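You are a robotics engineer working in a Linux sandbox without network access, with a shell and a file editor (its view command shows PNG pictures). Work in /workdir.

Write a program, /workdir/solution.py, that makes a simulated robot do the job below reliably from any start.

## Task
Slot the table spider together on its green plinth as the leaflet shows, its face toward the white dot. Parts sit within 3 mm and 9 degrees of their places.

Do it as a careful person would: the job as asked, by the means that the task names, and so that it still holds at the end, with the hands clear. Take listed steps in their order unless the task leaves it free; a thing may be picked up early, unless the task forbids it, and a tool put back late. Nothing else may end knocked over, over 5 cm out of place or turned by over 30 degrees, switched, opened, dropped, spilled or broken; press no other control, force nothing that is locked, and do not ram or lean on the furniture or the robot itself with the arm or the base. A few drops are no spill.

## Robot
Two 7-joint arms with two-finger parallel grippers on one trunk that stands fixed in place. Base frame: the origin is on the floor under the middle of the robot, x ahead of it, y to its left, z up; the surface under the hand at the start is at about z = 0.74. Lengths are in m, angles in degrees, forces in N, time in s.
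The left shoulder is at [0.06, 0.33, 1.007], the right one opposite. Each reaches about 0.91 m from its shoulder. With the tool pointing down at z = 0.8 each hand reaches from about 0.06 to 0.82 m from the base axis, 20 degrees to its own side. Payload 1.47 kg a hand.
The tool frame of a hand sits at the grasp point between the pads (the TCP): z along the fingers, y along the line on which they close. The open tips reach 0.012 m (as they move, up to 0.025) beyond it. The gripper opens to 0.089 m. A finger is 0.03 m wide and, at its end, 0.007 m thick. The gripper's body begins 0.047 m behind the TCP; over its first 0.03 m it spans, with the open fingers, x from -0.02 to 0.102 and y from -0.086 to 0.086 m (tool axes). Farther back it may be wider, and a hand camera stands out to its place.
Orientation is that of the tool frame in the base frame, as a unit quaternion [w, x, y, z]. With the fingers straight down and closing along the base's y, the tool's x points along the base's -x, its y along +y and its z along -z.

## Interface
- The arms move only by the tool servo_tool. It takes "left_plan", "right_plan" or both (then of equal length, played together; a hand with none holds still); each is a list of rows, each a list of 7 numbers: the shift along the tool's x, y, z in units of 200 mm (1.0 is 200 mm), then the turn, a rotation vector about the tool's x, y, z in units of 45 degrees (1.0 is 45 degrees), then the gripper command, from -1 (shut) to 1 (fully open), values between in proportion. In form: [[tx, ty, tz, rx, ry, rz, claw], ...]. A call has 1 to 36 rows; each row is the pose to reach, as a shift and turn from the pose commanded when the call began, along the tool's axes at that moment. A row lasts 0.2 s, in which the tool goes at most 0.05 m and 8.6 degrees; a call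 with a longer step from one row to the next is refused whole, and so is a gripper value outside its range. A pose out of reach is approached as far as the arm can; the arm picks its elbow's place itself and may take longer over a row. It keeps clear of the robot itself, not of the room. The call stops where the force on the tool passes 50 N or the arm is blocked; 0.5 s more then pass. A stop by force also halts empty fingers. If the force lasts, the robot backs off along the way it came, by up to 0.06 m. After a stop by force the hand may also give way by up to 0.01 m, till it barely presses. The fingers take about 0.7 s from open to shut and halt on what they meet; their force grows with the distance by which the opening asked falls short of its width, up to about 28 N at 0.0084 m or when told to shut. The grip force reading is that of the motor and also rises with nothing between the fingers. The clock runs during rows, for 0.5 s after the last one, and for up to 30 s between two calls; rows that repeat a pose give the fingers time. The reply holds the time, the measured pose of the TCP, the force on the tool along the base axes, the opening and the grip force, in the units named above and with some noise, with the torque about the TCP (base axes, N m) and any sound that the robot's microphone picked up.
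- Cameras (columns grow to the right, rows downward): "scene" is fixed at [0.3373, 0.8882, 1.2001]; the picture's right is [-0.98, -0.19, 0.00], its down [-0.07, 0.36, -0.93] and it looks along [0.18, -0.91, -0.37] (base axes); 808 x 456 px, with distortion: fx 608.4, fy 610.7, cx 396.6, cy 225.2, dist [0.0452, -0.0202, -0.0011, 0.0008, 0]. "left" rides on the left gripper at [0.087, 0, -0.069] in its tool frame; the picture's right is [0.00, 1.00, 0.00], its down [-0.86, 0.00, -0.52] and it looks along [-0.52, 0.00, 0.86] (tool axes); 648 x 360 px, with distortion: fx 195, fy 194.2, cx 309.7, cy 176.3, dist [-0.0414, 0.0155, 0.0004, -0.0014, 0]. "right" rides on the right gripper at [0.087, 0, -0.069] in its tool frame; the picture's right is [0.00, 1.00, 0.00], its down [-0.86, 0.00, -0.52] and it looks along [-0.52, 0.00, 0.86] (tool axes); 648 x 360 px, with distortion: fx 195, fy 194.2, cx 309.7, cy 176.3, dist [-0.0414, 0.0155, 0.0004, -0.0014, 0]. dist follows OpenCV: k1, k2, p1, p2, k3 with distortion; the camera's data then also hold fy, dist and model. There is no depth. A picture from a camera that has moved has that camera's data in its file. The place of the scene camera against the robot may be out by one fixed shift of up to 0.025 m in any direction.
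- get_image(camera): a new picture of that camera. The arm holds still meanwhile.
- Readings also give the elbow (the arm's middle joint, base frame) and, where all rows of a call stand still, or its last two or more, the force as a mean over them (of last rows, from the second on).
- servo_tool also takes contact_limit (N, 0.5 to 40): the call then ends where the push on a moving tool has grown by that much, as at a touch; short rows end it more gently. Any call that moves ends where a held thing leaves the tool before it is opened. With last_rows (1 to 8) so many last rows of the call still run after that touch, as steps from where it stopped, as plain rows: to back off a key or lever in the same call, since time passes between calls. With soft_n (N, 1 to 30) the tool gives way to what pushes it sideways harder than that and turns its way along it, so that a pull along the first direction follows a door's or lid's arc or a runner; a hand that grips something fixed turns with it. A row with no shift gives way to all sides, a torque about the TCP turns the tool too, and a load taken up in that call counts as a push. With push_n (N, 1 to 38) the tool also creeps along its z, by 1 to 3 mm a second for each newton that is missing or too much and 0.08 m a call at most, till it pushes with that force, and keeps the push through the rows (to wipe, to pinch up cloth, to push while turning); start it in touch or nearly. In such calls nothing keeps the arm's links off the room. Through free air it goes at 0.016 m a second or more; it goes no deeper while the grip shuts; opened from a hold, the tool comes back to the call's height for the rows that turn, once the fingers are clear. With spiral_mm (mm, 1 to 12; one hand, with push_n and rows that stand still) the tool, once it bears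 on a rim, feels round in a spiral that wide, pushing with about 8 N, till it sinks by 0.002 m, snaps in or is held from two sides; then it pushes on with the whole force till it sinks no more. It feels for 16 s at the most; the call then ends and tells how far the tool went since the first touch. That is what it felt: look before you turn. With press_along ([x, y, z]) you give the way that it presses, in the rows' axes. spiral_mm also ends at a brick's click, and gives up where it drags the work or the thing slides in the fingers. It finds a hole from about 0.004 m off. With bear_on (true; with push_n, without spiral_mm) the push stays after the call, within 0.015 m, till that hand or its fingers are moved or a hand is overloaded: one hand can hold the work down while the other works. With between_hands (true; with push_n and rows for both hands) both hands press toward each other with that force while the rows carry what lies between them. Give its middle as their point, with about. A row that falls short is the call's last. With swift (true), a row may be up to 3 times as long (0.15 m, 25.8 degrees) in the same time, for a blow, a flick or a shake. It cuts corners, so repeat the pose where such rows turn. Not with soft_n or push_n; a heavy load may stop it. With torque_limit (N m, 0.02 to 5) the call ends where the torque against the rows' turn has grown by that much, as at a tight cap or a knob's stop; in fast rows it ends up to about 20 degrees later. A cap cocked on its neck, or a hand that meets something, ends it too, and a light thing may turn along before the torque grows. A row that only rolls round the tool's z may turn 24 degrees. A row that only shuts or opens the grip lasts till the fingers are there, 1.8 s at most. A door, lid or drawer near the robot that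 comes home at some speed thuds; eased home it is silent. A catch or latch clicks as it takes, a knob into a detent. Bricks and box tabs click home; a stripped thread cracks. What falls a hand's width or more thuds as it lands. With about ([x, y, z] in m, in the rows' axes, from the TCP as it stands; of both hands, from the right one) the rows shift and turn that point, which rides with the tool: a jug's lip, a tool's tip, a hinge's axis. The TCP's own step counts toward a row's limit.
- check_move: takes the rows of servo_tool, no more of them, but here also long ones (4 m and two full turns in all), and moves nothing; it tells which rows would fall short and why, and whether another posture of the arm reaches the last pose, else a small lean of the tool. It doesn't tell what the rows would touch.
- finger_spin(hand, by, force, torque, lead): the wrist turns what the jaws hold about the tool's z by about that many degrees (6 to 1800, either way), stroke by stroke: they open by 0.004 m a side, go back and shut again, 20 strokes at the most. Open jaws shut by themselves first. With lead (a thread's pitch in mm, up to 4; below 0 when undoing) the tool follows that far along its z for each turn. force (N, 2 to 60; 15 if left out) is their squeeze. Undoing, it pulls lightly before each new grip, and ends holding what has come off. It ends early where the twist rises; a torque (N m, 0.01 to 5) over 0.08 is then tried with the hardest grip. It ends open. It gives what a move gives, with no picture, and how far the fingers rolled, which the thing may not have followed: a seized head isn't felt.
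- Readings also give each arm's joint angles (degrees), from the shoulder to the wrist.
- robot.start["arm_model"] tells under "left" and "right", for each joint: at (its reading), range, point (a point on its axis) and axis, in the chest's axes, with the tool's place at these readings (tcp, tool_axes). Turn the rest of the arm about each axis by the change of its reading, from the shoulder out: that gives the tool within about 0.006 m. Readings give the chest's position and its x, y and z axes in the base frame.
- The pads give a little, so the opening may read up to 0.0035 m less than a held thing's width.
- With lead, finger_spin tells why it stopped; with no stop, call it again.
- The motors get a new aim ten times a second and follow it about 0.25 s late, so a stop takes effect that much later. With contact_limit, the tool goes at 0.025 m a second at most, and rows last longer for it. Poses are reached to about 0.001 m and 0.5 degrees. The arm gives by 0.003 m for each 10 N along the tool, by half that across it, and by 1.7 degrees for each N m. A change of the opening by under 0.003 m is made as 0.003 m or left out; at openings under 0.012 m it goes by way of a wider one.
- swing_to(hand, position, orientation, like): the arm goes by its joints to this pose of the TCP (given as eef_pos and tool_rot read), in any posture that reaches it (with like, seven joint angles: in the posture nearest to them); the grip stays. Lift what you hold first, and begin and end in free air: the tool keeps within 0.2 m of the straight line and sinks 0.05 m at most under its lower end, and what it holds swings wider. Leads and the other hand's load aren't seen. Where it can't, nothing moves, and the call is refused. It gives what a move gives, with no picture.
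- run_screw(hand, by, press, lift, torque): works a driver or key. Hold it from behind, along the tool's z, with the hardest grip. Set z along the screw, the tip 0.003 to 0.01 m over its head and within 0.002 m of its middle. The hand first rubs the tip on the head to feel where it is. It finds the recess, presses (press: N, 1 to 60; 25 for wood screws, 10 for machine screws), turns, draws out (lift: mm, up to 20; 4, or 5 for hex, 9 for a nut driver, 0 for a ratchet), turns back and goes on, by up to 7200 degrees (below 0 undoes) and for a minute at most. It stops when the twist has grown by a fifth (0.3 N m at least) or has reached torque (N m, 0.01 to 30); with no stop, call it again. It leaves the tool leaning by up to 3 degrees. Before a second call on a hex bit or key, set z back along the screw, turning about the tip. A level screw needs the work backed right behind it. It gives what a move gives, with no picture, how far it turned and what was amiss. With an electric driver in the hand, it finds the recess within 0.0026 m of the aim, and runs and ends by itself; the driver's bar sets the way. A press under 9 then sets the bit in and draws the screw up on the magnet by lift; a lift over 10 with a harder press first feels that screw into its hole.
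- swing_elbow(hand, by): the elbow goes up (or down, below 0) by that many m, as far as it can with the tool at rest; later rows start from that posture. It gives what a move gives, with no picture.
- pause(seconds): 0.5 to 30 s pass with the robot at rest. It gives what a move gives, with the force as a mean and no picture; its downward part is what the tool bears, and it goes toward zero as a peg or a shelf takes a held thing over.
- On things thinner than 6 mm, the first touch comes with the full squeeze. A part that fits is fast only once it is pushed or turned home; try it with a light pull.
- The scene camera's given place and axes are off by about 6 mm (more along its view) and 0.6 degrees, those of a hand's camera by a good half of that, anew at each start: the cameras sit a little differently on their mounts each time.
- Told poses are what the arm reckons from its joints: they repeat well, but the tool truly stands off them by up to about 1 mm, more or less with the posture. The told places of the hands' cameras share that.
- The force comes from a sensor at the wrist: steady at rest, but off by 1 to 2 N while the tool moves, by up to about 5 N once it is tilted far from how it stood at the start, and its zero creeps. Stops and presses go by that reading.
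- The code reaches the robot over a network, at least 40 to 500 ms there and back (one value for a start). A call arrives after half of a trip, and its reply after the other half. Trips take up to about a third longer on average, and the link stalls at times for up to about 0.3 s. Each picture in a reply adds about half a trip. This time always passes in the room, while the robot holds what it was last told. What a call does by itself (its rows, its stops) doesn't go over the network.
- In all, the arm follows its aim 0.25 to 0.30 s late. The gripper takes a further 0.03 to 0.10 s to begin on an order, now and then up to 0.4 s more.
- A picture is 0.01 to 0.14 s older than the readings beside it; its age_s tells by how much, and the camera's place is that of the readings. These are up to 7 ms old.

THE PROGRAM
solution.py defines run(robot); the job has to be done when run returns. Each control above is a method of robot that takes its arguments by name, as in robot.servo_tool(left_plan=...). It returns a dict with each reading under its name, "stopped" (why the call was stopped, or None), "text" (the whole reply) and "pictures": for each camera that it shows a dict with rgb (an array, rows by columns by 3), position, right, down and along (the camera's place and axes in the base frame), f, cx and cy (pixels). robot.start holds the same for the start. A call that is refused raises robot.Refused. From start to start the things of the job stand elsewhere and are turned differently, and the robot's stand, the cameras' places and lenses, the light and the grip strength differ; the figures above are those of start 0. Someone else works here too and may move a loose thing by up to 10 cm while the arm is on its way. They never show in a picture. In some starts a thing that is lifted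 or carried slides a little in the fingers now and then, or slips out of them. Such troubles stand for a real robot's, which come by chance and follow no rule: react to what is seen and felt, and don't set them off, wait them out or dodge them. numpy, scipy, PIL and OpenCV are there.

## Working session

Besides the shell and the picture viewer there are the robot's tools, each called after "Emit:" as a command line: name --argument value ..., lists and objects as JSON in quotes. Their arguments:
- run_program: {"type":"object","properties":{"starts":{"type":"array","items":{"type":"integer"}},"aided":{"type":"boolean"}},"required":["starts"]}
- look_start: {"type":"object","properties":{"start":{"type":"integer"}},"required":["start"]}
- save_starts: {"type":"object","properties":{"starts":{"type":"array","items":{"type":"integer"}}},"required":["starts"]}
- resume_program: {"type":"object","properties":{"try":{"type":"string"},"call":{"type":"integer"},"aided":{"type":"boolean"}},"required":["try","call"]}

Start 0 reads:
clock: 0.0
left_eef_pos: [0.4116, 0.2128, 1.0632]
left_tool_rot: [0.0, -0.001, 1.0, 0.001]
left_force: [0.0, 0.0, 0.0]
left_torque: [0.0, 0.0, 0.0]
left_finger_gap: 0.0888
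left_finger_force: 0.1
left_joint angles: [78.3, -33.3, -45.2, 120.9, -23.1, 84.5, -139.3]
left_elbow: [0.0702, 0.4651, 1.2719]
right_eef_pos: [0.385, -0.0716, 1.0758]
right_tool_rot: [0.0, 0.0, 1.0, 0.0]
right_force: [0.0, 0.0, 0.0]
right_torque: [0.0, 0.0, 0.0]
right_finger_gap: 0.0888
right_finger_force: 0.0
right_joint angles: [39.5, -12.4, -0.9, 112.2, -0.2, 80.2, -141.3]
right_elbow: [0.052, -0.338, 1.3041]
chest position: [0.0, -0.0001, 1.0069]
chest axes: [[1.0, 0.0, 0.0], [0.0, 1.0, 0.0], [0.0, 0.0, 1.0]]
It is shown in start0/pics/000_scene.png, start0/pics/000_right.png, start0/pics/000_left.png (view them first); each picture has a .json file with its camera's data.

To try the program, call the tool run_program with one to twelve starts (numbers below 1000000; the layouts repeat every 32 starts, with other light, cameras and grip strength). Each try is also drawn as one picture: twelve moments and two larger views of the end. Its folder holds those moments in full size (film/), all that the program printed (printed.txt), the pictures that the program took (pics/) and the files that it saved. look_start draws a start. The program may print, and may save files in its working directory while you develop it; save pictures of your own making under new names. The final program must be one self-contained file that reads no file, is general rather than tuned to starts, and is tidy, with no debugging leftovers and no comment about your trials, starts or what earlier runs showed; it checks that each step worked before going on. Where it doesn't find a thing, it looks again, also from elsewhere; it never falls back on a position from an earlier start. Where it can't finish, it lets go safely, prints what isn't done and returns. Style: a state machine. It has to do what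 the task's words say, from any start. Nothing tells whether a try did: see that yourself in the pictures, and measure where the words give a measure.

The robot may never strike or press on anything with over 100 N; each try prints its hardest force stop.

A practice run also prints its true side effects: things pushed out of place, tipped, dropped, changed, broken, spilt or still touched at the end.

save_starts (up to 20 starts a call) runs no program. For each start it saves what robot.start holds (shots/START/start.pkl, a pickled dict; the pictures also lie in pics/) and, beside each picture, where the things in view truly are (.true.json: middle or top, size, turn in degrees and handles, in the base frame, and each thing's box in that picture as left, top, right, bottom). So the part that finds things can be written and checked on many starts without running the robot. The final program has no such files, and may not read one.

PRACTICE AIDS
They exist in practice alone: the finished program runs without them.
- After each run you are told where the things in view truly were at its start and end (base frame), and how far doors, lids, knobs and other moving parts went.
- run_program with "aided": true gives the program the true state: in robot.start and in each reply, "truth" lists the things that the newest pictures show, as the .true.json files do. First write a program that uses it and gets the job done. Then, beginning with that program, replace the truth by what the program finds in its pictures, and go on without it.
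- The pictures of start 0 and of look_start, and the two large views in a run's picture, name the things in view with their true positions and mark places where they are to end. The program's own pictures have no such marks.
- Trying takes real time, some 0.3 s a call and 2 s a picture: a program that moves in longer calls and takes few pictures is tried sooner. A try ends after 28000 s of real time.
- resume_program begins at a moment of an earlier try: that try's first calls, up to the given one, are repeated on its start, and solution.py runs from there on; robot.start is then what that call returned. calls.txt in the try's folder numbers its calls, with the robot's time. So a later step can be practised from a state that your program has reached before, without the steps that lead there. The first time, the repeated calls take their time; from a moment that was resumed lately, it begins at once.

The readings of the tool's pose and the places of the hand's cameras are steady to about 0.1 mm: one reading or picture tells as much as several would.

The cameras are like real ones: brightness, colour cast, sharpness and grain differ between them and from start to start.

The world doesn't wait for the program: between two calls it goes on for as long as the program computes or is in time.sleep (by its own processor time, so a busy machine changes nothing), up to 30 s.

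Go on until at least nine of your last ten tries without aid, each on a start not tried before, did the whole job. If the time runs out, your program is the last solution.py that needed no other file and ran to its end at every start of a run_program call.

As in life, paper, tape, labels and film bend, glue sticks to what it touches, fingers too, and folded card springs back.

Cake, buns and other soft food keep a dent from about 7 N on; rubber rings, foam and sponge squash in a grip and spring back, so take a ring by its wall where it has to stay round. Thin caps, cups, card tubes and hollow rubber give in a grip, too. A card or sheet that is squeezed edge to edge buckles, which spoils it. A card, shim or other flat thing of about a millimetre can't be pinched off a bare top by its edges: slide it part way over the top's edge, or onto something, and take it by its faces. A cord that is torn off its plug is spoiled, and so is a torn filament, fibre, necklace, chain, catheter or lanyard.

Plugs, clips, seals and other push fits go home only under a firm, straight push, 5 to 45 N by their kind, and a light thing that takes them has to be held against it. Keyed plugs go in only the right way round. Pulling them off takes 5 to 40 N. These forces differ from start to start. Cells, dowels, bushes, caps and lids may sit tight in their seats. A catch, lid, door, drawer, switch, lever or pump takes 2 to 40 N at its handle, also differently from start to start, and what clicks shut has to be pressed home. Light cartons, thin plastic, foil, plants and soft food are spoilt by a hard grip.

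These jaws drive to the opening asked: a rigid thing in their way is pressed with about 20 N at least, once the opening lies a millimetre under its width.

```bash
cd /workdir; ls -laR . | head -50; cat start0/pics/*.json; nproc; free -g; python3 -V; python3 -c "import numpy, scipy, cv2, PIL; print(numpy.__version__, scipy.__version__, cv2.__version__, PIL.__version__)"
```

```text
.:
total 16
drwxr-xr-x  4 agent agent 4096 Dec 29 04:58 .
drwxr-xr-x 22 root  root  4096 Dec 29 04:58 ..
drwxr-xr-x  2 agent agent 4096 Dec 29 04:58 pics
drwxr-xr-x  3 agent agent 4096 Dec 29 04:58 start0

./pics:
total 8
drwxr-xr-x 2 agent agent 4096 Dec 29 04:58 .
drwxr-xr-x 4 agent agent 4096 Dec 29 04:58 ..

./start0:
total 12
drwxr-xr-x 3 agent agent 4096 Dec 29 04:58 .
drwxr-xr-x 4 agent agent 4096 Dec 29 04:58 ..
drwxr-xr-x 2 agent agent 4096 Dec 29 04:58 pics

./start0/pics:
total 1192
drwxr-xr-x 2 agent agent   4096 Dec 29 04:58 .
drwxr-xr-x 3 agent agent   4096 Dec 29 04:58 ..
-rw-r--r-- 1 agent agent    274 Jan  1  1970 000_left.json
-rw-r--r-- 1 agent agent 365837 Jan  1  1970 000_left.png
-rw-r--r-- 1 agent agent    273 Jan  1  1970 000_right.json
-rw-r--r-- 1 agent agent 348088 Jan  1  1970 000_right.png
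-rw-r--r-- 1 agent agent    277 Jan  1  1970 000_scene.json
-rw-r--r-- 1 agent agent 480492 Jan  1  1970 000_scene.png
{"position": [0.3248, 0.2118, 1.1327], "right": [0.0003, 1.0, 0.0016], "down": [0.8555, -0.0011, 0.5178], "along": [0.5178, 0.0012, -0.8555], "f": 195.0, "cx": 309.7, "cy": 176.3, "fy": 194.2, "dist": [-0.0414, 0.0155, 0.0004, -0.0014, 0], "model": "radial", "age_s": 0.091}{"position": [0.2986, -0.0715, 1.1453], "right": [0.002, 1.0, 0.0004], "down": [0.8553, -0.0019, 0.518], "along": [0.518, -0.0007, -0.8553], "f": 195.0, "cx": 309.7, "cy": 176.3, "fy": 194.2, "dist": [-0.0414, 0.0155, 0.0004, -0.0014, 0], "model": "radial", "age_s": 0.088}{"position": [0.3373, 0.8882, 1.2001], "right": [-0.9816, -0.191, 0.0], "down": [-0.0703, 0.3615, -0.9297], "along": [0.1776, -0.9126, -0.3682], "f": 608.4, "cx": 396.6, "cy": 225.2, "fy": 610.7, "dist": [0.0452, -0.0202, -0.0011, 0.0008, 0], "model": "radial", "age_s": 0.106}2
               total        used        free      shared  buff/cache   available
Mem:               3           0           3           0           0           3
Swap:              0           0           0
Python 3.13.15
2.3.5 1.16.1 4.12.0 12.3.0
```

View /workdir/start0/pics/000_scene.png

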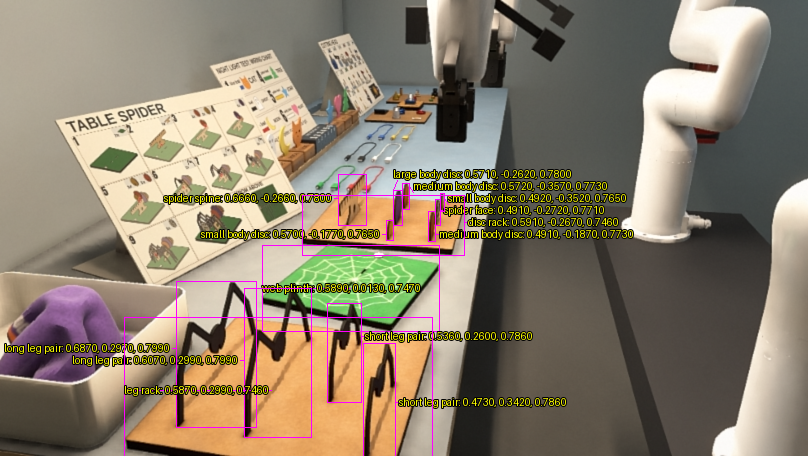

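View /workdir/start0/pics/000_left.png

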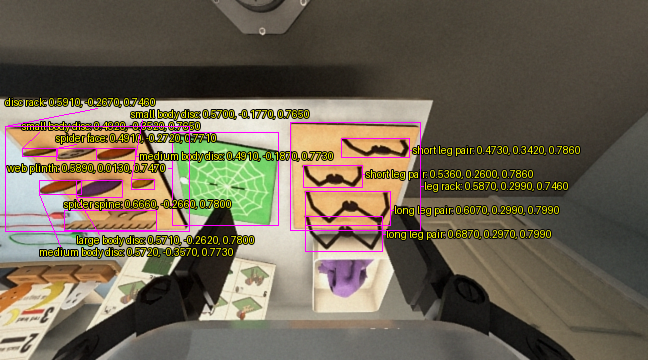

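View /workdir/start0/pics/000_right.png

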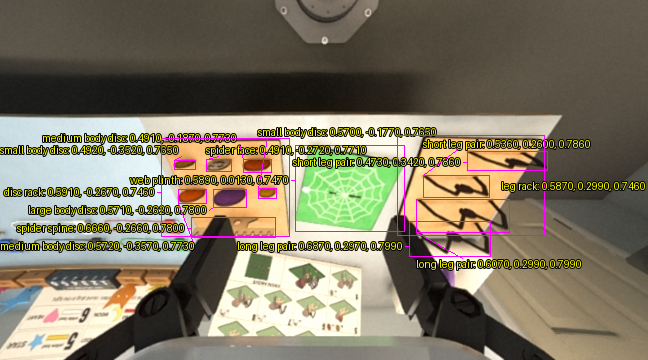

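Emit:
save_starts --starts '[0,1,2,3,4,5,6,7,8,9,10,11,12,13,14,15]'

```text
shots/0: start.pkl, pics/000_scene.true.json, pics/000_right.true.json, pics/000_left.true.json
shots/1: start.pkl, pics/000_scene.true.json, pics/000_right.true.json, pics/000_left.true.json
shots/2: start.pkl, pics/000_scene.true.json, pics/000_right.true.json, pics/000_left.true.json
shots/3: start.pkl, pics/000_scene.true.json, pics/000_right.true.json, pics/000_left.true.json
shots/4: start.pkl, pics/000_scene.true.json, pics/000_right.true.json, pics/000_left.true.json
shots/5: start.pkl, pics/000_scene.true.json, pics/000_right.true.json, pics/000_left.true.json
shots/6: start.pkl, pics/000_scene.true.json, pics/000_right.true.json, pics/000_left.true.json
shots/7: start.pkl, pics/000_scene.true.json, pics/000_right.true.json, pics/000_left.true.json
shots/8: start.pkl, pics/000_scene.true.json, pics/000_right.true.json, pics/000_left.true.json
shots/9: start.pkl, pics/000_scene.true.json, pics/000_right.true.json, pics/000_left.true.json
shots/10: start.pkl, pics/000_scene.true.json, pics/000_right.true.json, pics/000_left.true.json
shots/11: start.pkl, pics/000_scene.true.json, pics/000_right.true.json, pics/000_left.true.json
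shots/12: start.pkl, pics/000_scene.true.json, pics/000_right.true.json, pics/000_left.true.json
shots/13: start.pkl, pics/000_scene.true.json, pics/000_right.true.json, pics/000_left.true.json
shots/14: start.pkl, pics/000_scene.true.json, pics/000_right.true.json, pics/000_left.true.json
shots/15: start.pkl, pics/000_scene.true.json, pics/000_right.true.json, pics/000_left.true.json
```

Emit:
look_start --start 1

```text
clock: 0.0
left_eef_pos: [0.5726, 0.3337, 0.9883]
left_tool_rot: [0.0, 0.0, 1.0, 0.0]
left_force: [0.0, 0.0, 0.0]
left_torque: [0.0, 0.0, 0.0]
left_finger_gap: 0.0887
left_finger_force: 0.1
left_joint angles: [111.8, -52.2, -82.8, 100.5, -51.6, 89.2, -145.4]
left_elbow: [0.1929, 0.5219, 1.192]
right_eef_pos: [0.3784, -0.1005, 1.0618]
right_tool_rot: [0.0, 0.0, 1.0, 0.0]
right_force: [0.0, 0.0, 0.0]
right_torque: [0.0, 0.0, 0.0]
right_finger_gap: 0.0887
right_finger_force: 0.0
right_joint angles: [49.4, -17.3, -11.6, 118.6, -3.5, 78.3, -141.0]
right_elbow: [0.043, -0.3658, 1.302]
chest position: [-0.0, 0.0001, 1.0071]
chest axes: [[1.0, 0.0, 0.0], [0.0, 1.0, 0.0], [0.0, 0.0, 1.0]]
pictures: runs/002_start1/pics/000_scene.png, runs/002_start1/pics/000_right.png, runs/002_start1/pics/000_left.png
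```

```bash
cd /workdir; ls -R shots/0; cat shots/0/pics/000_scene.true.json; echo; cat shots/0/pics/000_left.true.json; python3 -c "
import pickle
d=pickle.load(open('shots/0/start.pkl','rb'))
for k,v in d.items():
    if k=='pictures':
        for c,p in v.items(): print(c,{a:(b if a!='rgb' else b.shape) for a,b in p.items()})
    else: print(k,v)
"
```

```text
shots/0:
pics
start.pkl

shots/0/pics:
000_left.json
000_left.png
000_left.true.json
000_right.json
000_right.png
000_right.true.json
000_scene.json
000_scene.png
000_scene.true.json
{"time_s": 0.0, "things": [{"name": "web plinth", "centre": [0.589, 0.013, 0.747], "size": [0.22, 0.22, 0.015], "yaw": -11.0, "tilt": 0, "foot_top_z": [0.74, 0.755], "box": [262, 245, 439, 331]}, {"name": "spider spine", "centre": [0.666, -0.266, 0.78], "size": [0.205, 0.004, 0.072], "yaw": -90.0, "tilt": 0, "foot_top_z": [0.744, 0.816], "box": [338, 174, 366, 225]}, {"name": "spider face", "centre": [0.491, -0.272, 0.771], "size": [0.05, 0.004, 0.054], "yaw": -90.0, "tilt": 0, "foot_top_z": [0.744, 0.798], "box": [435, 199, 440, 225]}, {"name": "short leg pair", "centre": [0.473, 0.342, 0.786], "size": [0.132, 0.004, 0.085], "yaw": -91.0, "tilt": 0, "foot_top_z": [0.744, 0.829], "box": [363, 343, 395, 457]}, {"name": "long leg pair", "centre": [0.607, 0.299, 0.799], "size": [0.2, 0.004, 0.111], "yaw": -91.0, "tilt": 0, "foot_top_z": [0.744, 0.855], "box": [244, 288, 311, 437]}, {"name": "long leg pair", "centre": [0.687, 0.297, 0.799], "size": [0.2, 0.004, 0.111], "yaw": -91.0, "tilt": 0, "foot_top_z": [0.744, 0.855], "box": [176, 281, 256, 427]}, {"name": "short leg pair", "centre": [0.536, 0.26, 0.786], "size": [0.132, 0.004, 0.085], "yaw": -91.0, "tilt": 0, "foot_top_z": [0.744, 0.829], "box": [327, 303, 361, 402]}, {"name": "small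 body disc", "centre": [0.492, -0.352, 0.765], "size": [0.042, 0.004, 0.041], "yaw": -90.0, "tilt": 0, "foot_top_z": [0.744, 0.785], "box": [440, 193, 444, 211]}, {"name": "medium body disc", "centre": [0.491, -0.187, 0.773], "size": [0.06, 0.004, 0.059], "yaw": -90.0, "tilt": 0, "foot_top_z": [0.744, 0.803], "box": [428, 211, 435, 241]}, {"name": "large body disc", "centre": [0.571, -0.262, 0.78], "size": [0.074, 0.004, 0.073], "yaw": -90.0, "tilt": 0, "foot_top_z": [0.744, 0.817], "box": [393, 190, 402, 225]}, {"name": "medium body disc", "centre": [0.572, -0.357, 0.773], "size": [0.06, 0.004, 0.059], "yaw": -90.0, "tilt": 0, "foot_top_z": [0.744, 0.803], "box": [402, 183, 409, 209]}, {"name": "small body disc", "centre": [0.57, -0.177, 0.765], "size": [0.042, 0.004, 0.041], "yaw": -90.0, "tilt": 0, "foot_top_z": [0.744, 0.785], "box": [386, 220, 393, 240]}, {"name": "leg rack", "centre": [0.587, 0.299, 0.746], "size": [0.26, 0.29, 0.013], "yaw": -91.0, "tilt": 0, "foot_top_z": [0.74, 0.753], "box": [124, 317, 432, 459]}, {"name": "disc rack", "centre": [0.591, -0.267, 0.746], "size": [0.26, 0.29, 0.013], "yaw": -90.0, "tilt": 0, "foot_top_z": [0.74, 0.753], "box": [302, 195, 464, 255]}]}
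{"time_s": 0.0, "things": [{"name": "web plinth", "centre": [0.589, 0.013, 0.747], "size": [0.22, 0.22, 0.015], "yaw": -11.0, "tilt": 0, "foot_top_z": [0.74, 0.755], "box": [172, 132, 278, 225]}, {"name": "spider spine", "centre": [0.666, -0.266, 0.78], "size": [0.205, 0.004, 0.072], "yaw": -90.0, "tilt": 0, "foot_top_z": [0.744, 0.816], "box": [64, 210, 156, 230]}, {"name": "spider face", "centre": [0.491, -0.272, 0.771], "size": [0.05, 0.004, 0.054], "yaw": -90.0, "tilt": 0, "foot_top_z": [0.744, 0.798], "box": [56, 148, 96, 160]}, {"name": "short leg pair", "centre": [0.473, 0.342, 0.786], "size": [0.132, 0.004, 0.085], "yaw": -91.0, "tilt": 0, "foot_top_z": [0.744, 0.829], "box": [341, 138, 409, 157]}, {"name": "long leg pair", "centre": [0.607, 0.299, 0.799], "size": [0.2, 0.004, 0.111], "yaw": -91.0, "tilt": 0, "foot_top_z": [0.744, 0.855], "box": [305, 191, 390, 225]}, {"name": "long leg pair", "centre": [0.687, 0.297, 0.799], "size": [0.2, 0.004, 0.111], "yaw": -91.0, "tilt": 0, "foot_top_z": [0.744, 0.855], "box": [305, 216, 382, 251]}, {"name": "short leg pair", "centre": [0.536, 0.26, 0.786], "size": [0.132, 0.004, 0.085], "yaw": -91.0, "tilt": 0, "foot_top_z": [0.744, 0.829], "box": [303, 165, 362, 187]}, {"name": "small body disc", "centre": [0.492, -0.352, 0.765], "size": [0.042, 0.004, 0.041], "yaw": -90.0, "tilt": 0, "foot_top_z": [0.744, 0.785], "box": [22, 148, 57, 156]}, {"name": "medium body disc", "centre": [0.491, -0.187, 0.773], "size": [0.06, 0.004, 0.059], "yaw": -90.0, "tilt": 0, "foot_top_z": [0.744, 0.803], "box": [96, 148, 135, 160]}, {"name": "large body disc", "centre": [0.571, -0.262, 0.78], "size": [0.074, 0.004, 0.073], "yaw": -90.0, "tilt": 0, "foot_top_z": [0.744, 0.817], "box": [76, 180, 122, 197]}, {"name": "medium body disc", "centre":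 [0.572, -0.357, 0.773], "size": [0.06, 0.004, 0.059], "yaw": -90.0, "tilt": 0, "foot_top_z": [0.744, 0.803], "box": [39, 180, 81, 194]}, {"name": "small body disc", "centre": [0.57, -0.177, 0.765], "size": [0.042, 0.004, 0.041], "yaw": -90.0, "tilt": 0, "foot_top_z": [0.744, 0.785], "box": [131, 179, 154, 189]}, {"name": "leg rack", "centre": [0.587, 0.299, 0.746], "size": [0.26, 0.29, 0.013], "yaw": -91.0, "tilt": 0, "foot_top_z": [0.74, 0.753], "box": [290, 122, 420, 230]}, {"name": "disc rack", "centre": [0.591, -0.267, 0.746], "size": [0.26, 0.29, 0.013], "yaw": -90.0, "tilt": 0, "foot_top_z": [0.74, 0.753], "box": [5, 126, 189, 231]}]}stopped None
text clock: 0.0
left_eef_pos: [0.4116, 0.2128, 1.0632]
left_tool_rot: [0.0, -0.001, 1.0, 0.001]
left_force: [0.0, 0.0, 0.0]
left_torque: [0.0, 0.0, 0.0]
left_finger_gap: 0.0888
left_finger_force: 0.1
left_joint angles: [78.3, -33.3, -45.2, 120.9, -23.1, 84.5, -139.3]
left_elbow: [0.0702, 0.4651, 1.2719]
right_eef_pos: [0.385, -0.0716, 1.0758]
right_tool_rot: [0.0, 0.0, 1.0, 0.0]
right_force: [0.0, 0.0, 0.0]
right_torque: [0.0, 0.0, 0.0]
right_finger_gap: 0.0888
right_finger_force: 0.0
right_joint angles: [39.5, -12.4, -0.9, 112.2, -0.2, 80.2, -141.3]
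right_elbow: [0.052, -0.338, 1.3041]
chest position: [0.0, -0.0001, 1.0069]
chest axes: [[1.0, 0.0, 0.0], [0.0, 1.0, 0.0], [0.0, 0.0, 1.0]]
clock 0.0
left_eef_pos [0.4116, 0.2128, 1.0632]
left_tool_rot [0.0, -0.001, 1.0, 0.001]
left_force [0.0, 0.0, 0.0]
left_torque [0.0, 0.0, 0.0]
left_finger_gap 0.0888
left_finger_force 0.1
left_joint angles [78.3, -33.3, -45.2, 120.9, -23.1, 84.5, -139.3]
left_elbow [0.0702, 0.4651, 1.2719]
right_eef_pos [0.385, -0.0716, 1.0758]
right_tool_rot [0.0, 0.0, 1.0, 0.0]
right_force [0.0, 0.0, 0.0]
right_torque [0.0, 0.0, 0.0]
right_finger_gap 0.0888
right_finger_force 0.0
right_joint angles [39.5, -12.4, -0.9, 112.2, -0.2, 80.2, -141.3]
right_elbow [0.052, -0.338, 1.3041]
chest position [0.0, -0.0001, 1.0069]
chest axes [[1.0, 0.0, 0.0], [0.0, 1.0, 0.0], [0.0, 0.0, 1.0]]
scene {'position': array([0.3373, 0.8882, 1.2001]), 'right': array([-0.9816, -0.191 ,  0.    ]), 'down': array([-0.0703,  0.3615, -0.9297]), 'along': array([ 0.1776, -0.9126, -0.3682]), 'f': 608.4, 'cx': 396.6, 'cy': 225.2, 'fy': 610.7, 'dist': array([ 0.0452, -0.0202, -0.0011,  0.0008,  0.    ]), 'model': 'radial', 'age_s': 0.106, 'rgb': (456, 808, 3)}
right {'position': array([ 0.2986, -0.0715,  1.1453]), 'right': array([2.e-03, 1.e+00, 4.e-04]), 'down': array([ 0.8553, -0.0019,  0.518 ]), 'along': array([ 5.180e-01, -7.000e-04, -8.553e-01]), 'f': 195.0, 'cx': 309.7, 'cy': 176.3, 'fy': 194.2, 'dist': array([-0.0414,  0.0155,  0.0004, -0.0014,  0.    ]), 'model': 'radial', 'age_s': 0.088, 'rgb': (360, 648, 3)}
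left {'position': array([0.3248, 0.2118, 1.1327]), 'right': array([3.0e-04, 1.0e+00, 1.6e-03]), 'down': array([ 0.8555, -0.0011,  0.5178]), 'along': array([ 0.5178,  0.0012, -0.8555]), 'f': 195.0, 'cx': 309.7, 'cy': 176.3, 'fy': 194.2, 'dist': array([-0.0414,  0.0155,  0.0004, -0.0014,  0.    ]), 'model': 'radial', 'age_s': 0.091, 'rgb': (360, 648, 3)}
arm_model {'left': {'at': [78.27, -33.31, -45.19, 120.89, -23.1, 84.49, -139.35], 'range': [[-175.0, 175.0], [-116.0, 118.0], [-175.0, 175.0], [-3.0, 181.0], [-175.0, 175.0], [-95.0, 178.0], [-175.0, 175.0]], 'point': [[0.06, 0.33, 0.0], [0.06, 0.33, 0.0], [0.0273, 0.4875, 0.2449], [0.07, 0.4648, 0.2652], [0.354, 0.2617, 0.303], [0.354, 0.2617, 0.303], [0.4117, 0.2124, 0.2059]], 'axis': [[0.0, 0.0, -1.0], [0.9791, 0.2033, 0.0], [0.1116, -0.5377, -0.8357], [0.5695, 0.7238, -0.3896], [-0.7561, 0.6472, 0.0969], [0.6503, 0.7597, 0.001], [0.0001, -0.0014, 1.0]], 'slides': [False, False, False, False, False, False, False], 'tcp': [0.4117, 0.2127, 0.0561], 'tool_axes': [[-1.0, -0.0015, 0.0001], [-0.0015, 1.0, 0.0014], [-0.0001, 0.0014, -1.0]]}, 'right': {'at': [39.48, -12.39, -0.87, 112.18, -0.19, 80.2, -141.32], 'range': [[-175.0, 175.0], [-116.0, 118.0], [-175.0, 175.0], [-3.0, 181.0], [-175.0, 175.0], [-95.0, 178.0], [-175.0, 175.0]], 'point': [[0.06, -0.33, 0.0], [0.06, -0.33, 0.0], [0.0115, -0.37, 0.2862], [0.0515, -0.338, 0.2974], [0.3255, -0.1191, 0.3156], [0.3255, -0.1191, 0.3156], [0.3849, -0.0716, 0.2186]], 'axis': [[0.0, 0.0, 1.0], [-0.6359, 0.7718, 0.0], [-0.1657, -0.1365, 0.9767], [-0.6244, 0.7811, 0.0033], [0.7694, 0.6157, -0.17], [-0.6248, 0.7808, 0.0], [0.0001, 0.0002, -1.0]], 'slides': [False, False, False, False, False, False, False], 'tcp': [0.3849, -0.0716, 0.0688], 'tool_axes': [[-1.0, 0.0002, -0.0001], [0.0002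, 1.0, 0.0002], [0.0001, 0.0002, -1.0]]}}
```

View /workdir/shots/0/pics/000_scene.png

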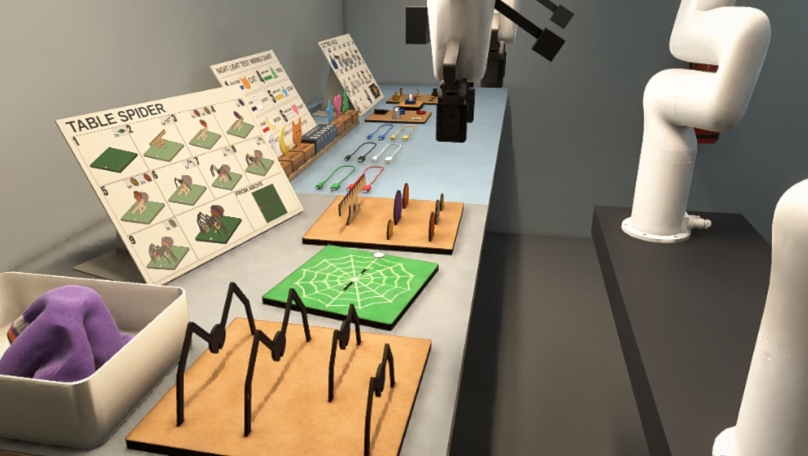

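View /workdir/runs/002_start1/pics/000_scene.png

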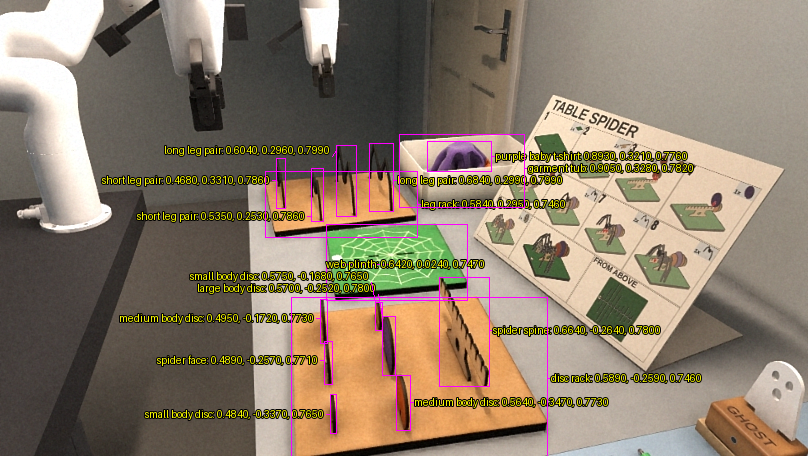

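```bash
cd /workdir; mkdir -p dev; cat > dev/mont.py <<'E'
import sys, cv2, numpy as np
def mont(files, cols, out, scale=1.0):
    ims=[cv2.imread(f) for f in files]
    ims=[cv2.resize(i,None,fx=scale,fy=scale,interpolation=cv2.INTER_AREA if scale<1 else cv2.INTER_CUBIC) for i in ims]
    h=max(i.shape[0] for i in ims); w=max(i.shape[1] for i in ims)
    rows=(len(ims)+cols-1)//cols
    M=np.zeros((rows*h,cols*w,3),np.uint8)
    for k,i in enumerate(ims):
        M[(k//cols)*h:(k//cols)*h+i.shape[0],(k%cols)*w:(k%cols)*w+i.shape[1]]=i
    cv2.imwrite(out,M)
if __name__=='__main__':
    mont(sys.argv[4:],int(sys.argv[2]),sys.argv[1],float(sys.argv[3]))
E
python3 dev/mont.py dev/m1.png 3 0.75 shots/{2,3,4,5,6,7,8,9,10,11,12,13}/pics/000_scene.png
python3 - <<'E'
import json,pickle
for s in range(16):
    d=pickle.load(open(f'shots/{s}/start.pkl','rb'))
    th={}
    for c in ['scene','left','right']:
        for t in json.load(open(f'shots/{s}/pics/000_{c}.true.json'))['things']:
            th[(t['name'],tuple(t['centre']))]=t
    print(s,d['left_eef_pos'],d['right_eef_pos'],d['chest position'],d['pictures']['scene']['position'],d['pictures']['scene']['f'],d['pictures']['left']['f'],d['pictures']['left']['rgb'].shape)
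    if s<6:
      for k,t in th.items(): print('   ',t['name'],t['centre'],t['size'],t['yaw'],t['foot_top_z'])
    else:
      for k,t in th.items():
        if 'rack' in t['name'] or 'plinth' in t['name']: print('   ',t['name'],t['centre'],t['size'],t['yaw'],t['foot_top_z'])
E
```

```text
0 [0.4116, 0.2128, 1.0632] [0.385, -0.0716, 1.0758] [0.0, -0.0001, 1.0069] [0.3373 0.8882 1.2001] 608.4 195.0 (360, 648, 3)
    web plinth [0.589, 0.013, 0.747] [0.22, 0.22, 0.015] -11.0 [0.74, 0.755]
    spider spine [0.666, -0.266, 0.78] [0.205, 0.004, 0.072] -90.0 [0.744, 0.816]
    spider face [0.491, -0.272, 0.771] [0.05, 0.004, 0.054] -90.0 [0.744, 0.798]
    short leg pair [0.473, 0.342, 0.786] [0.132, 0.004, 0.085] -91.0 [0.744, 0.829]
    long leg pair [0.607, 0.299, 0.799] [0.2, 0.004, 0.111] -91.0 [0.744, 0.855]
    long leg pair [0.687, 0.297, 0.799] [0.2, 0.004, 0.111] -91.0 [0.744, 0.855]
    short leg pair [0.536, 0.26, 0.786] [0.132, 0.004, 0.085] -91.0 [0.744, 0.829]
    small body disc [0.492, -0.352, 0.765] [0.042, 0.004, 0.041] -90.0 [0.744, 0.785]
    medium body disc [0.491, -0.187, 0.773] [0.06, 0.004, 0.059] -90.0 [0.744, 0.803]
    large body disc [0.571, -0.262, 0.78] [0.074, 0.004, 0.073] -90.0 [0.744, 0.817]
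    medium body disc [0.572, -0.357, 0.773] [0.06, 0.004, 0.059] -90.0 [0.744, 0.803]
    small body disc [0.57, -0.177, 0.765] [0.042, 0.004, 0.041] -90.0 [0.744, 0.785]
    leg rack [0.587, 0.299, 0.746] [0.26, 0.29, 0.013] -91.0 [0.74, 0.753]
    disc rack [0.591, -0.267, 0.746] [0.26, 0.29, 0.013] -90.0 [0.74, 0.753]
1 [0.5726, 0.3337, 0.9883] [0.3784, -0.1005, 1.0618] [-0.0, 0.0001, 1.0071] [ 0.4239 -0.8053  1.2321] 544.1 195.0 (360, 648, 3)
    web plinth [0.642, 0.024, 0.747] [0.22, 0.22, 0.015] -94.0 [0.74, 0.755]
    spider spine [0.664, -0.264, 0.78] [0.205, 0.004, 0.072] -94.0 [0.744, 0.816]
    spider face [0.489, -0.257, 0.771] [0.05, 0.004, 0.054] -94.0 [0.744, 0.798]
    short leg pair [0.468, 0.331, 0.786] [0.132, 0.004, 0.085] -88.0 [0.744, 0.829]
    long leg pair [0.604, 0.296, 0.799] [0.2, 0.004, 0.111] -88.0 [0.744, 0.855]
    long leg pair [0.684, 0.299, 0.799] [0.2, 0.004, 0.111] -88.0 [0.744, 0.855]
    short leg pair [0.535, 0.253, 0.786] [0.132, 0.004, 0.085] -88.0 [0.744, 0.829]
    small body disc [0.484, -0.337, 0.765] [0.042, 0.004, 0.041] -94.0 [0.744, 0.785]
    medium body disc [0.495, -0.172, 0.773] [0.06, 0.004, 0.059] -94.0 [0.744, 0.803]
    large body disc [0.57, -0.252, 0.78] [0.074, 0.004, 0.073] -94.0 [0.744, 0.817]
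    medium body disc [0.564, -0.347, 0.773] [0.06, 0.004, 0.059] -94.0 [0.744, 0.803]
    small body disc [0.575, -0.168, 0.765] [0.042, 0.004, 0.041] -94.0 [0.744, 0.785]
    leg rack [0.584, 0.295, 0.746] [0.26, 0.29, 0.013] -88.0 [0.74, 0.753]Traceback (most recent call last):
  File "<stdin>", line 10, in <module>
KeyError: 'size'
```

View /workdir/dev/m1.png

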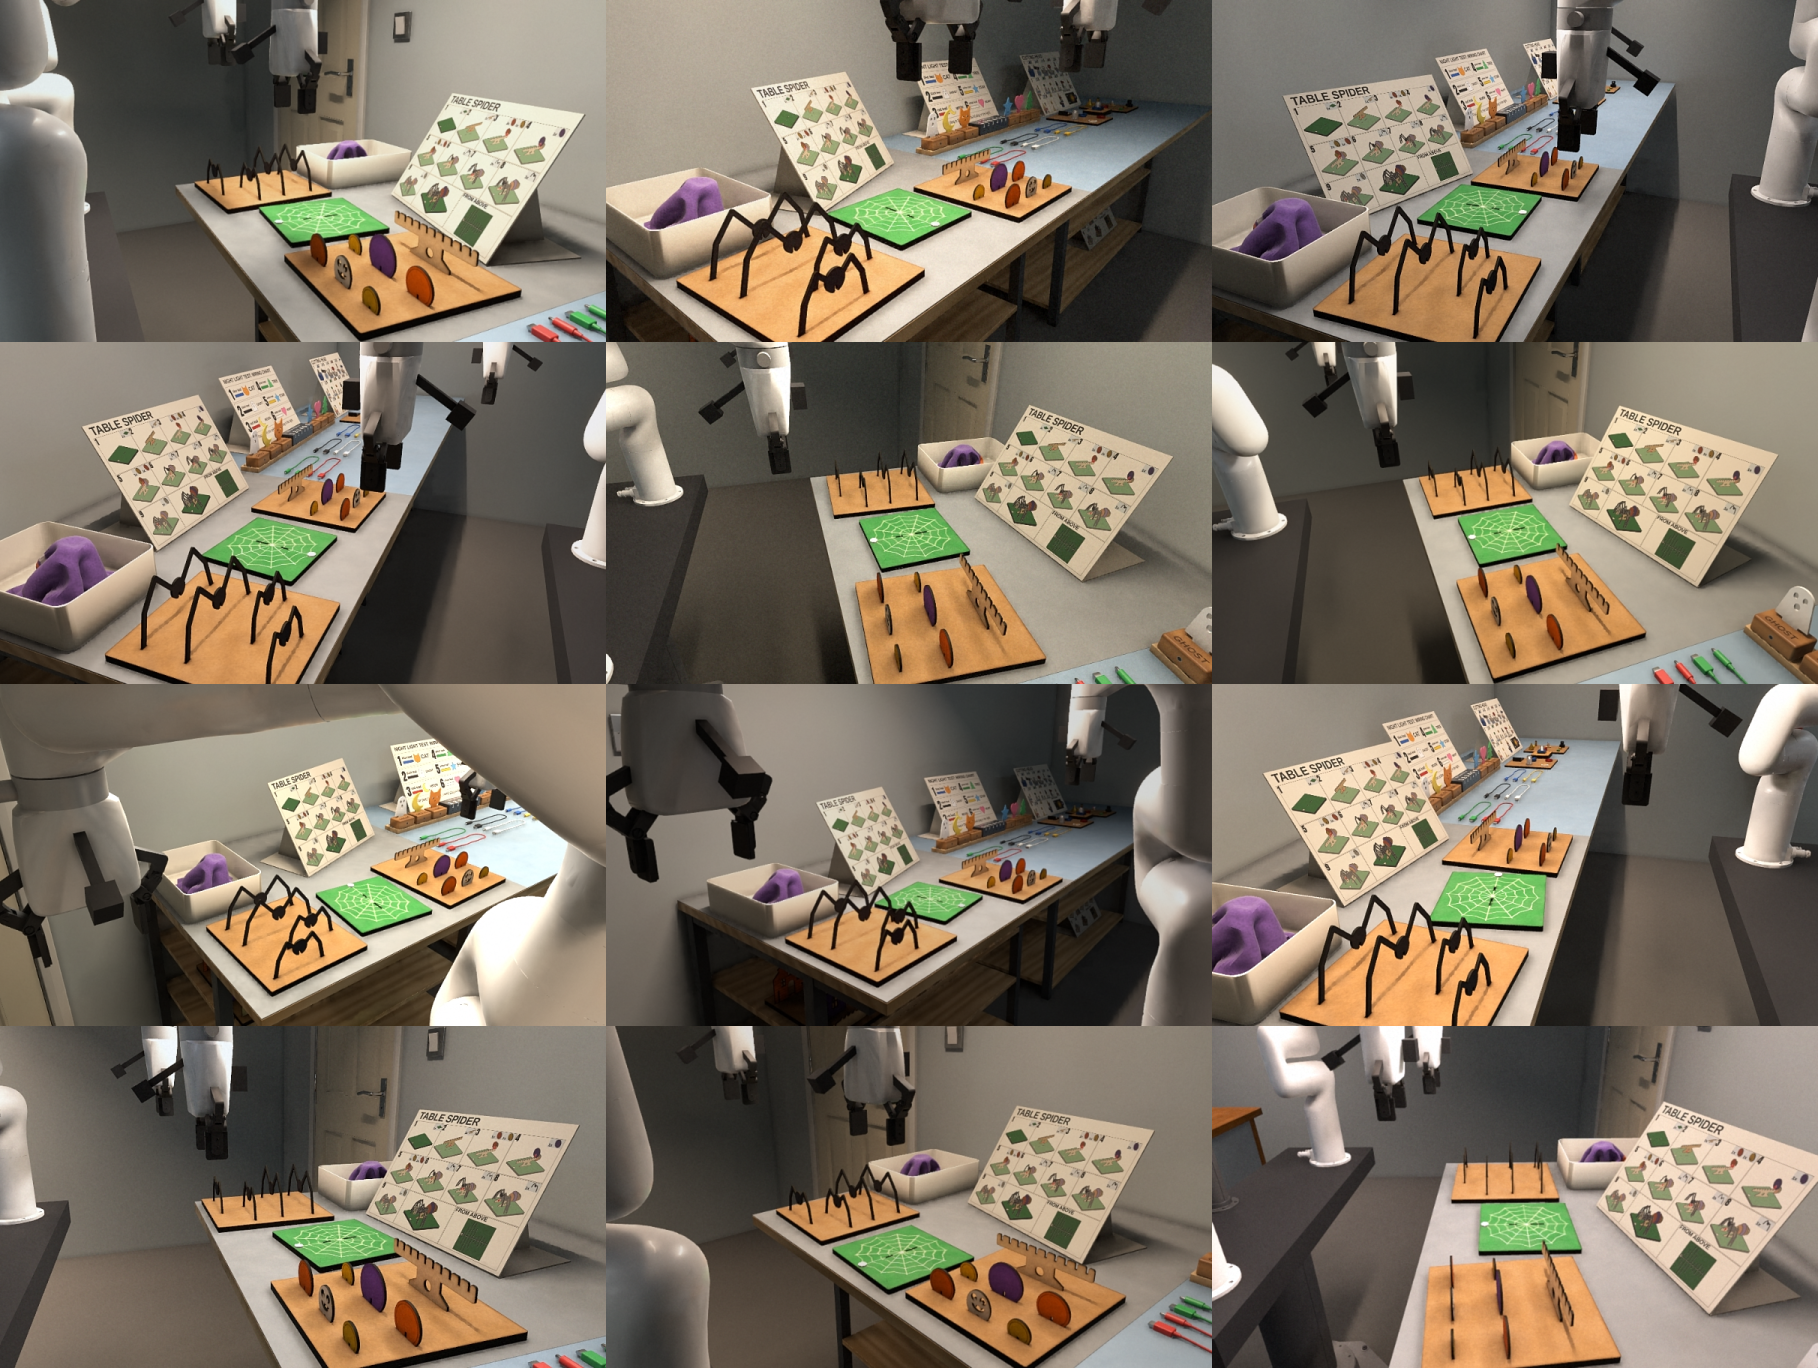

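Emit:
save_starts --starts '[16,17,18,19,20,21,22,23,24,25,26,27,28,29,30,31]'

```text
shots/16: start.pkl, pics/000_scene.true.json, pics/000_right.true.json, pics/000_left.true.json
shots/17: start.pkl, pics/000_scene.true.json, pics/000_right.true.json, pics/000_left.true.json
shots/18: start.pkl, pics/000_scene.true.json, pics/000_right.true.json, pics/000_left.true.json
shots/19: start.pkl, pics/000_scene.true.json, pics/000_right.true.json, pics/000_left.true.json
shots/20: start.pkl, pics/000_scene.true.json, pics/000_right.true.json, pics/000_left.true.json
shots/21: start.pkl, pics/000_scene.true.json, pics/000_right.true.json, pics/000_left.true.json
shots/22: start.pkl, pics/000_scene.true.json, pics/000_right.true.json, pics/000_left.true.json
shots/23: start.pkl, pics/000_scene.true.json, pics/000_right.true.json, pics/000_left.true.json
shots/24: start.pkl, pics/000_scene.true.json, pics/000_right.true.json, pics/000_left.true.json
shots/25: start.pkl, pics/000_scene.true.json, pics/000_right.true.json, pics/000_left.true.json
shots/26: start.pkl, pics/000_scene.true.json, pics/000_right.true.json, pics/000_left.true.json
shots/27: start.pkl, pics/000_scene.true.json, pics/000_right.true.json, pics/000_left.true.json
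shots/28: start.pkl, pics/000_scene.true.json, pics/000_right.true.json, pics/000_left.true.json
shots/29: start.pkl, pics/000_scene.true.json, pics/000_right.true.json, pics/000_left.true.json
shots/30: start.pkl, pics/000_scene.true.json, pics/000_right.true.json, pics/000_left.true.json
shots/31: start.pkl, pics/000_scene.true.json, pics/000_right.true.json, pics/000_left.true.json
```

```bash
cd /workdir; python3 - <<'E'
import json,pickle,numpy as np
for s in range(32):
    d=pickle.load(open(f'shots/{s}/start.pkl','rb'))
    th={}
    for c in ['scene','left','right']:
        for t in json.load(open(f'shots/{s}/pics/000_{c}.true.json'))['things']:
            th[(t['name'],tuple(t.get('centre',t.get('top',[]))))]=t
    g=lambda n:[t for t in th.values() if t['name']==n]
    o=f"{s:2d} L{d['left_eef_pos']} R{d['right_eef_pos']} ch{d['chest position'][2]:.3f} f{d['pictures']['left']['f']:.0f},{d['pictures']['right']['f']:.0f} "
    for n in ['web plinth','disc rack','leg rack']:
        t=g(n)[0]; o+=f" {n[:3]} {t['centre']} {t['yaw']}"
    print(o)
    if s==0 or s==5:
        print(set(t['name'] for t in th.values()))
    for rack,names in [('disc rack',['spider spine','spider face','small body disc','medium body disc','large body disc']),('leg rack',['short leg pair','long leg pair'])]:
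        r=g(rack)[0]; a=np.radians(r['yaw']); R=np.array([[np.cos(a),np.sin(a)],[-np.sin(a),np.cos(a)]])
        if s%8==0: print('    ',[(t['name'][:8],np.round(R@(np.array(t['centre'][:2])-r['centre'][:2]),3).tolist(),t['yaw']-r['yaw']) for n in names for t in g(n)])
E
```

```text
 0 L[0.4116, 0.2128, 1.0632] R[0.385, -0.0716, 1.0758] ch1.007 f195,195  web [0.589, 0.013, 0.747] -11.0 dis [0.591, -0.267, 0.746] -90.0 leg [0.587, 0.299, 0.746] -91.0
{'small body disc', 'long leg pair', 'medium body disc', 'disc rack', 'leg rack', 'short leg pair', 'spider face', 'large body disc', 'web plinth', 'spider spine'}
     [('spider s', [-0.001, 0.075], 0.0), ('spider f', [0.005, -0.1], 0.0), ('small bo', [0.085, -0.099], 0.0), ('small bo', [-0.09, -0.021], 0.0), ('medium b', [-0.08, -0.1], 0.0), ('medium b', [0.09, -0.019], 0.0), ('large bo', [-0.005, -0.02], 0.0)]
     [('short le', [-0.041, -0.115], 0.0), ('short le', [0.04, -0.05], 0.0), ('long leg', [-0.0, 0.02], 0.0), ('long leg', [0.0, 0.1], 0.0)]
 1 L[0.5726, 0.3337, 0.9883] R[0.3784, -0.1005, 1.0618] ch1.007 f195,195  web [0.642, 0.024, 0.747] -94.0 dis [0.589, -0.259, 0.746] -94.0 leg [0.584, 0.295, 0.746] -88.0
 2 L[0.4164, 0.2022, 1.0869] R[0.453, -0.0958, 1.02] ch1.007 f195,195  web [0.577, 0.023, 0.747] -95.0 dis [0.563, -0.255, 0.746] -92.0 leg [0.543, 0.294, 0.746] -87.0Traceback (most recent call last):
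  File "<stdin>", line 11, in <module>
IndexError: list index out of range
```

```bash
cd /workdir; cat > dev/truth.py <<'E'
import json,pickle,numpy as np
def truth(s):
    th={}
    for c in ['scene','left','right']:
        for t in json.load(open(f'/workdir/shots/{s}/pics/000_{c}.true.json'))['things']:
            th[(t['name'],tuple(t.get('centre',t.get('top',[]))))]=t
    return list(th.values())
def start(s): return pickle.load(open(f'/workdir/shots/{s}/start.pkl','rb'))
E
cd dev; python3 - <<'E'
from truth import *
for s in range(32):
    d=start(s); th=truth(s)
    g=lambda n:[t for t in th if t['name']==n]
    o=f"{s:2d} L{np.round(d['left_eef_pos'],2)} R{np.round(d['right_eef_pos'],2)} ch{d['chest position'][2]:.3f} f{d['pictures']['left']['f']:.0f},{d['pictures']['right']['f']:.0f} "
    for n in ['web plinth','disc rack','leg rack']:
        if g(n):
            t=g(n)[0]; o+=f" {n[:3]} {t['centre']} {t['yaw']}"
    print(o)
    if s in (3,4): print(set(t['name'] for t in th))
    for rack,names in [('disc rack',['spider spine','spider face','small body disc','medium body disc','large body disc']),('leg rack',['short leg pair','long leg pair'])]:
        if not g(rack): continue
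        r=g(rack)[0]; a=np.radians(r['yaw']); R=np.array([[np.cos(a),np.sin(a)],[-np.sin(a),np.cos(a)]])
        if s%8==7: print('    ',[(t['name'][:8],np.round(R@(np.array(t['centre'][:2])-r['centre'][:2]),3).tolist(),t['yaw']-r['yaw']) for n in names for t in g(n)])
E
```

```text
 0 L[0.41 0.21 1.06] R[ 0.38 -0.07  1.08] ch1.007 f195,195  web [0.589, 0.013, 0.747] -11.0 dis [0.591, -0.267, 0.746] -90.0 leg [0.587, 0.299, 0.746] -91.0
 1 L[0.57 0.33 0.99] R[ 0.38 -0.1   1.06] ch1.007 f195,195  web [0.642, 0.024, 0.747] -94.0 dis [0.589, -0.259, 0.746] -94.0 leg [0.584, 0.295, 0.746] -88.0
 2 L[0.42 0.2  1.09] R[ 0.45 -0.1   1.02] ch1.007 f195,195  web [0.577, 0.023, 0.747] -95.0 dis [0.563, -0.255, 0.746] -92.0 leg [0.543, 0.294, 0.746] -87.0
 3 L[0.42 0.18 1.08] R[ 0.37 -0.12  1.07] ch1.007 f195,195  web [0.696, -0.053, 0.747] -92.0 leg [0.64, 0.238, 0.746] -87.0
{'spider spine', 'medium body disc', 'short leg pair', 'small body disc', 'spider face', 'web plinth', 'large body disc', 'leg rack', 'long leg pair'}
 4 L[0.42 0.25 1.01] R[ 0.5  -0.11  1.02] ch1.007 f195,195  web [0.694, 0.038, 0.747] -87.0 dis [0.656, -0.227, 0.746] -88.0 leg [0.627, 0.34, 0.746] -86.0
{'spider spine', 'medium body disc', 'short leg pair', 'small body disc', 'spider face', 'disc rack', 'web plinth', 'large body disc', 'leg rack', 'long leg pair'}
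 5 L[0.45 0.12 1.02] R[ 0.34 -0.62  1.01] ch1.007 f195,195  web [0.724, -0.085, 0.747] -95.0 leg [0.66, 0.196, 0.746] -89.0
 6 L[0.43 0.18 1.05] R[ 0.42 -0.19  1.03] ch1.007 f195,195  web [0.706, -0.086, 0.747] -88.0 dis [0.67, -0.37, 0.746] -94.0 leg [0.684, 0.184, 0.746] -93.0
 7 L[0.29 0.66 1.03] R[ 0.39 -0.07  1.06] ch1.007 f195,195  web [0.657, 0.07, 0.747] -91.0 dis [0.627, -0.206, 0.746] -90.0
     [('spider s', [0.001, 0.075], 0.0), ('spider f', [0.004, -0.1], 0.0), ('small bo', [0.084, -0.1], 0.0), ('small bo', [-0.09, -0.019], 0.0), ('medium b', [-0.081, -0.099], 0.0), ('medium b', [0.09, -0.02], 0.0), ('large bo', [-0.005, -0.02], 0.0)]
 8 L[0.39 0.56 1.08] R[ 0.45 -0.21  1.06] ch1.007 f195,195  web [0.677, -0.151, 0.747] 83.0
 9 L[0.45 0.67 1.08] R[ 0.4  -0.23  1.09] ch1.007 f195,195  web [0.726, -0.08, 0.747] -84.0
10 L[0.39 0.26 1.06] R[ 0.4  -0.54  1.07] ch1.007 f195,195  web [0.652, 0.057, 0.747] 10.0 leg [0.688, 0.342, 0.746] -94.0
11 L[0.42 0.2  1.01] R[ 0.46 -0.22  0.98] ch1.007 f195,195  web [0.742, -0.094, 0.747] -83.0 dis [0.688, -0.374, 0.746] -90.0 leg [0.656, 0.193, 0.746] -90.0
12 L[0.38 0.26 1.07] R[ 0.45 -0.12  1.05] ch1.007 f195,195  web [0.589, -0.006, 0.747] -93.0 dis [0.635, -0.265, 0.746] -90.0 leg [0.636, 0.28, 0.746] -92.0
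13 L[0.44 0.14 1.02] R[ 0.41 -0.2   1.04] ch1.007 f195,195  web [0.677, -0.138, 0.747] -90.0 dis [0.629, -0.417, 0.746] -85.0 leg [0.633, 0.128, 0.746] -90.0
14 L[0.4  0.23 1.09] R[ 0.49 -0.1   1.03] ch1.007 f195,195  web [0.665, 0.003, 0.747] -86.0 dis [0.635, -0.265, 0.746] -90.0 leg [0.643, 0.285, 0.746] -89.0
15 L[0.33 0.62 1.08] R[ 0.46 -0.65  0.99] ch1.007 f195,195  web [0.694, -0.015, 0.747] -88.0
16 L[0.47 0.25 1.  ] R[ 0.38 -0.11  1.09] ch1.007 f195,195  web [0.675, -0.04, 0.747] -90.0 leg [0.639, 0.223, 0.746] -90.0
17 L[0.42 0.18 1.04] R[ 0.45 -0.09  1.03] ch1.007 f195,195  web [0.653, 0.001, 0.747] -89.0 dis [0.6, -0.276, 0.746] -93.0 leg [0.591, 0.291, 0.746] -91.0
18 L[0.46 0.28 1.03] R[ 0.43 -0.17  1.04] ch1.007 f195,195  web [0.65, -0.003, 0.747] -89.0 dis [0.629, -0.266, 0.746] -90.0 leg [0.626, 0.274, 0.746] -93.0
19 L[0.47 0.34 0.98] R[ 0.52 -0.07  1.03] ch1.007 f195,195  web [0.627, 0.049, 0.747] -93.0 dis [0.588, -0.22, 0.746] -91.0 leg [0.555, 0.324, 0.746] -90.0
20 L[0.41 0.22 1.05] R[ 0.37 -0.14  1.09] ch1.007 f195,195  web [0.699, -0.047, 0.747] 84.0 leg [0.613, 0.246, 0.746] -87.0
21 L[0.44 0.13 1.  ] R[ 0.41 -0.22  1.03] ch1.007 f195,195  web [0.676, -0.142, 0.747] -86.0 dis [0.647, -0.416, 0.746] -87.0 leg [0.629, 0.143, 0.746] -86.0
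22 L[0.43 0.18 1.03] R[ 0.56 -0.26  0.99] ch1.007 f195,195  web [0.675, -0.09, 0.747] -90.0 dis [0.639, -0.349, 0.746] -91.0 leg [0.647, 0.174, 0.746] -90.0
23 L[0.43 0.17 1.03] R[ 0.43 -0.17  1.06] ch1.007 f195,195  web [0.721, -0.086, 0.747] -92.0 dis [0.692, -0.356, 0.746] -90.0 leg [0.678, 0.186, 0.746] -93.0
     [('spider s', [0.0, 0.075], 0.0), ('spider f', [0.004, -0.1], 0.0), ('small bo', [0.084, -0.1], 0.0), ('small bo', [-0.091, -0.019], 0.0), ('medium b', [-0.081, -0.099], 0.0), ('medium b', [0.089, -0.02], 0.0), ('large bo', [-0.006, -0.02], 0.0)]
     [('short le', [-0.039, -0.116], 0.0), ('short le', [0.041, -0.05], 0.0), ('long leg', [-0.0, 0.02], 0.0), ('long leg', [-0.0, 0.099], 0.0)]
24 L[0.4  0.24 1.06] R[ 0.45 -0.12  1.  ] ch1.007 f195,195  web [0.586, 0.06, 0.747] -90.0 dis [0.553, -0.21, 0.746] -90.0 leg [0.541, 0.333, 0.746] -89.0
25 L[0.42 0.19 1.06] R[ 0.43 -0.16  1.04] ch1.007 f195,195  web [0.651, 0.015, 0.747] -95.0 dis [0.663, -0.264, 0.746] -90.0 leg [0.637, 0.289, 0.746] -92.0
26 L[0.37 0.13 1.08] R[ 0.4  -0.23  1.05] ch1.007 f195,195  web [0.572, -0.099, 0.747] -177.0 dis [0.621, -0.373, 0.746] -89.0 leg [0.592, 0.194, 0.746] -92.0
27 L[0.42 0.27 1.04] R[ 0.48 -0.64  1.  ] ch1.007 f195,195  web [0.588, 0.01, 0.747] -93.0 leg [0.626, 0.286, 0.746] -90.0
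28 L[0.54 0.21 0.99] R[ 0.48 -0.26  1.01] ch1.007 f195,195  web [0.66, -0.095, 0.747] -88.0 dis [0.649, -0.369, 0.746] -86.0 leg [0.646, 0.171, 0.746] -91.0
29 L[0.41 0.21 1.06] R[ 0.49 -0.1   1.04] ch1.007 f195,195  web [0.582, 0.017, 0.747] -81.0 dis [0.585, -0.276, 0.746] -88.0 leg [0.584, 0.295, 0.746] -92.0
30 L[0.44 0.15 1.05] R[ 0.42 -0.2   1.09] ch1.007 f195,195  web [0.698, -0.134, 0.747] -92.0 leg [0.619, 0.137, 0.746] -90.0
31 L[0.44 0.22 1.  ] R[ 0.44 -0.13  1.01] ch1.007 f195,195  web [0.625, -0.04, 0.747] -90.0 dis [0.607, -0.313, 0.746] -93.0 leg [0.571, 0.22, 0.746] -89.0
     [('spider s', [0.0, 0.075], 0.0), ('spider f', [0.006, -0.1], 0.0), ('small bo', [0.085, -0.1], 0.0), ('small bo', [-0.09, -0.021], 0.0), ('medium b', [-0.079, -0.1], 0.0), ('medium b', [0.09, -0.019], 0.0), ('large bo', [-0.005, -0.02], 0.0)]
     [('short le', [-0.04, -0.115], 0.0), ('short le', [0.04, -0.051], 0.0), ('long leg', [0.0, 0.02], 0.0), ('long leg', [0.001, 0.1], 0.0)]
```

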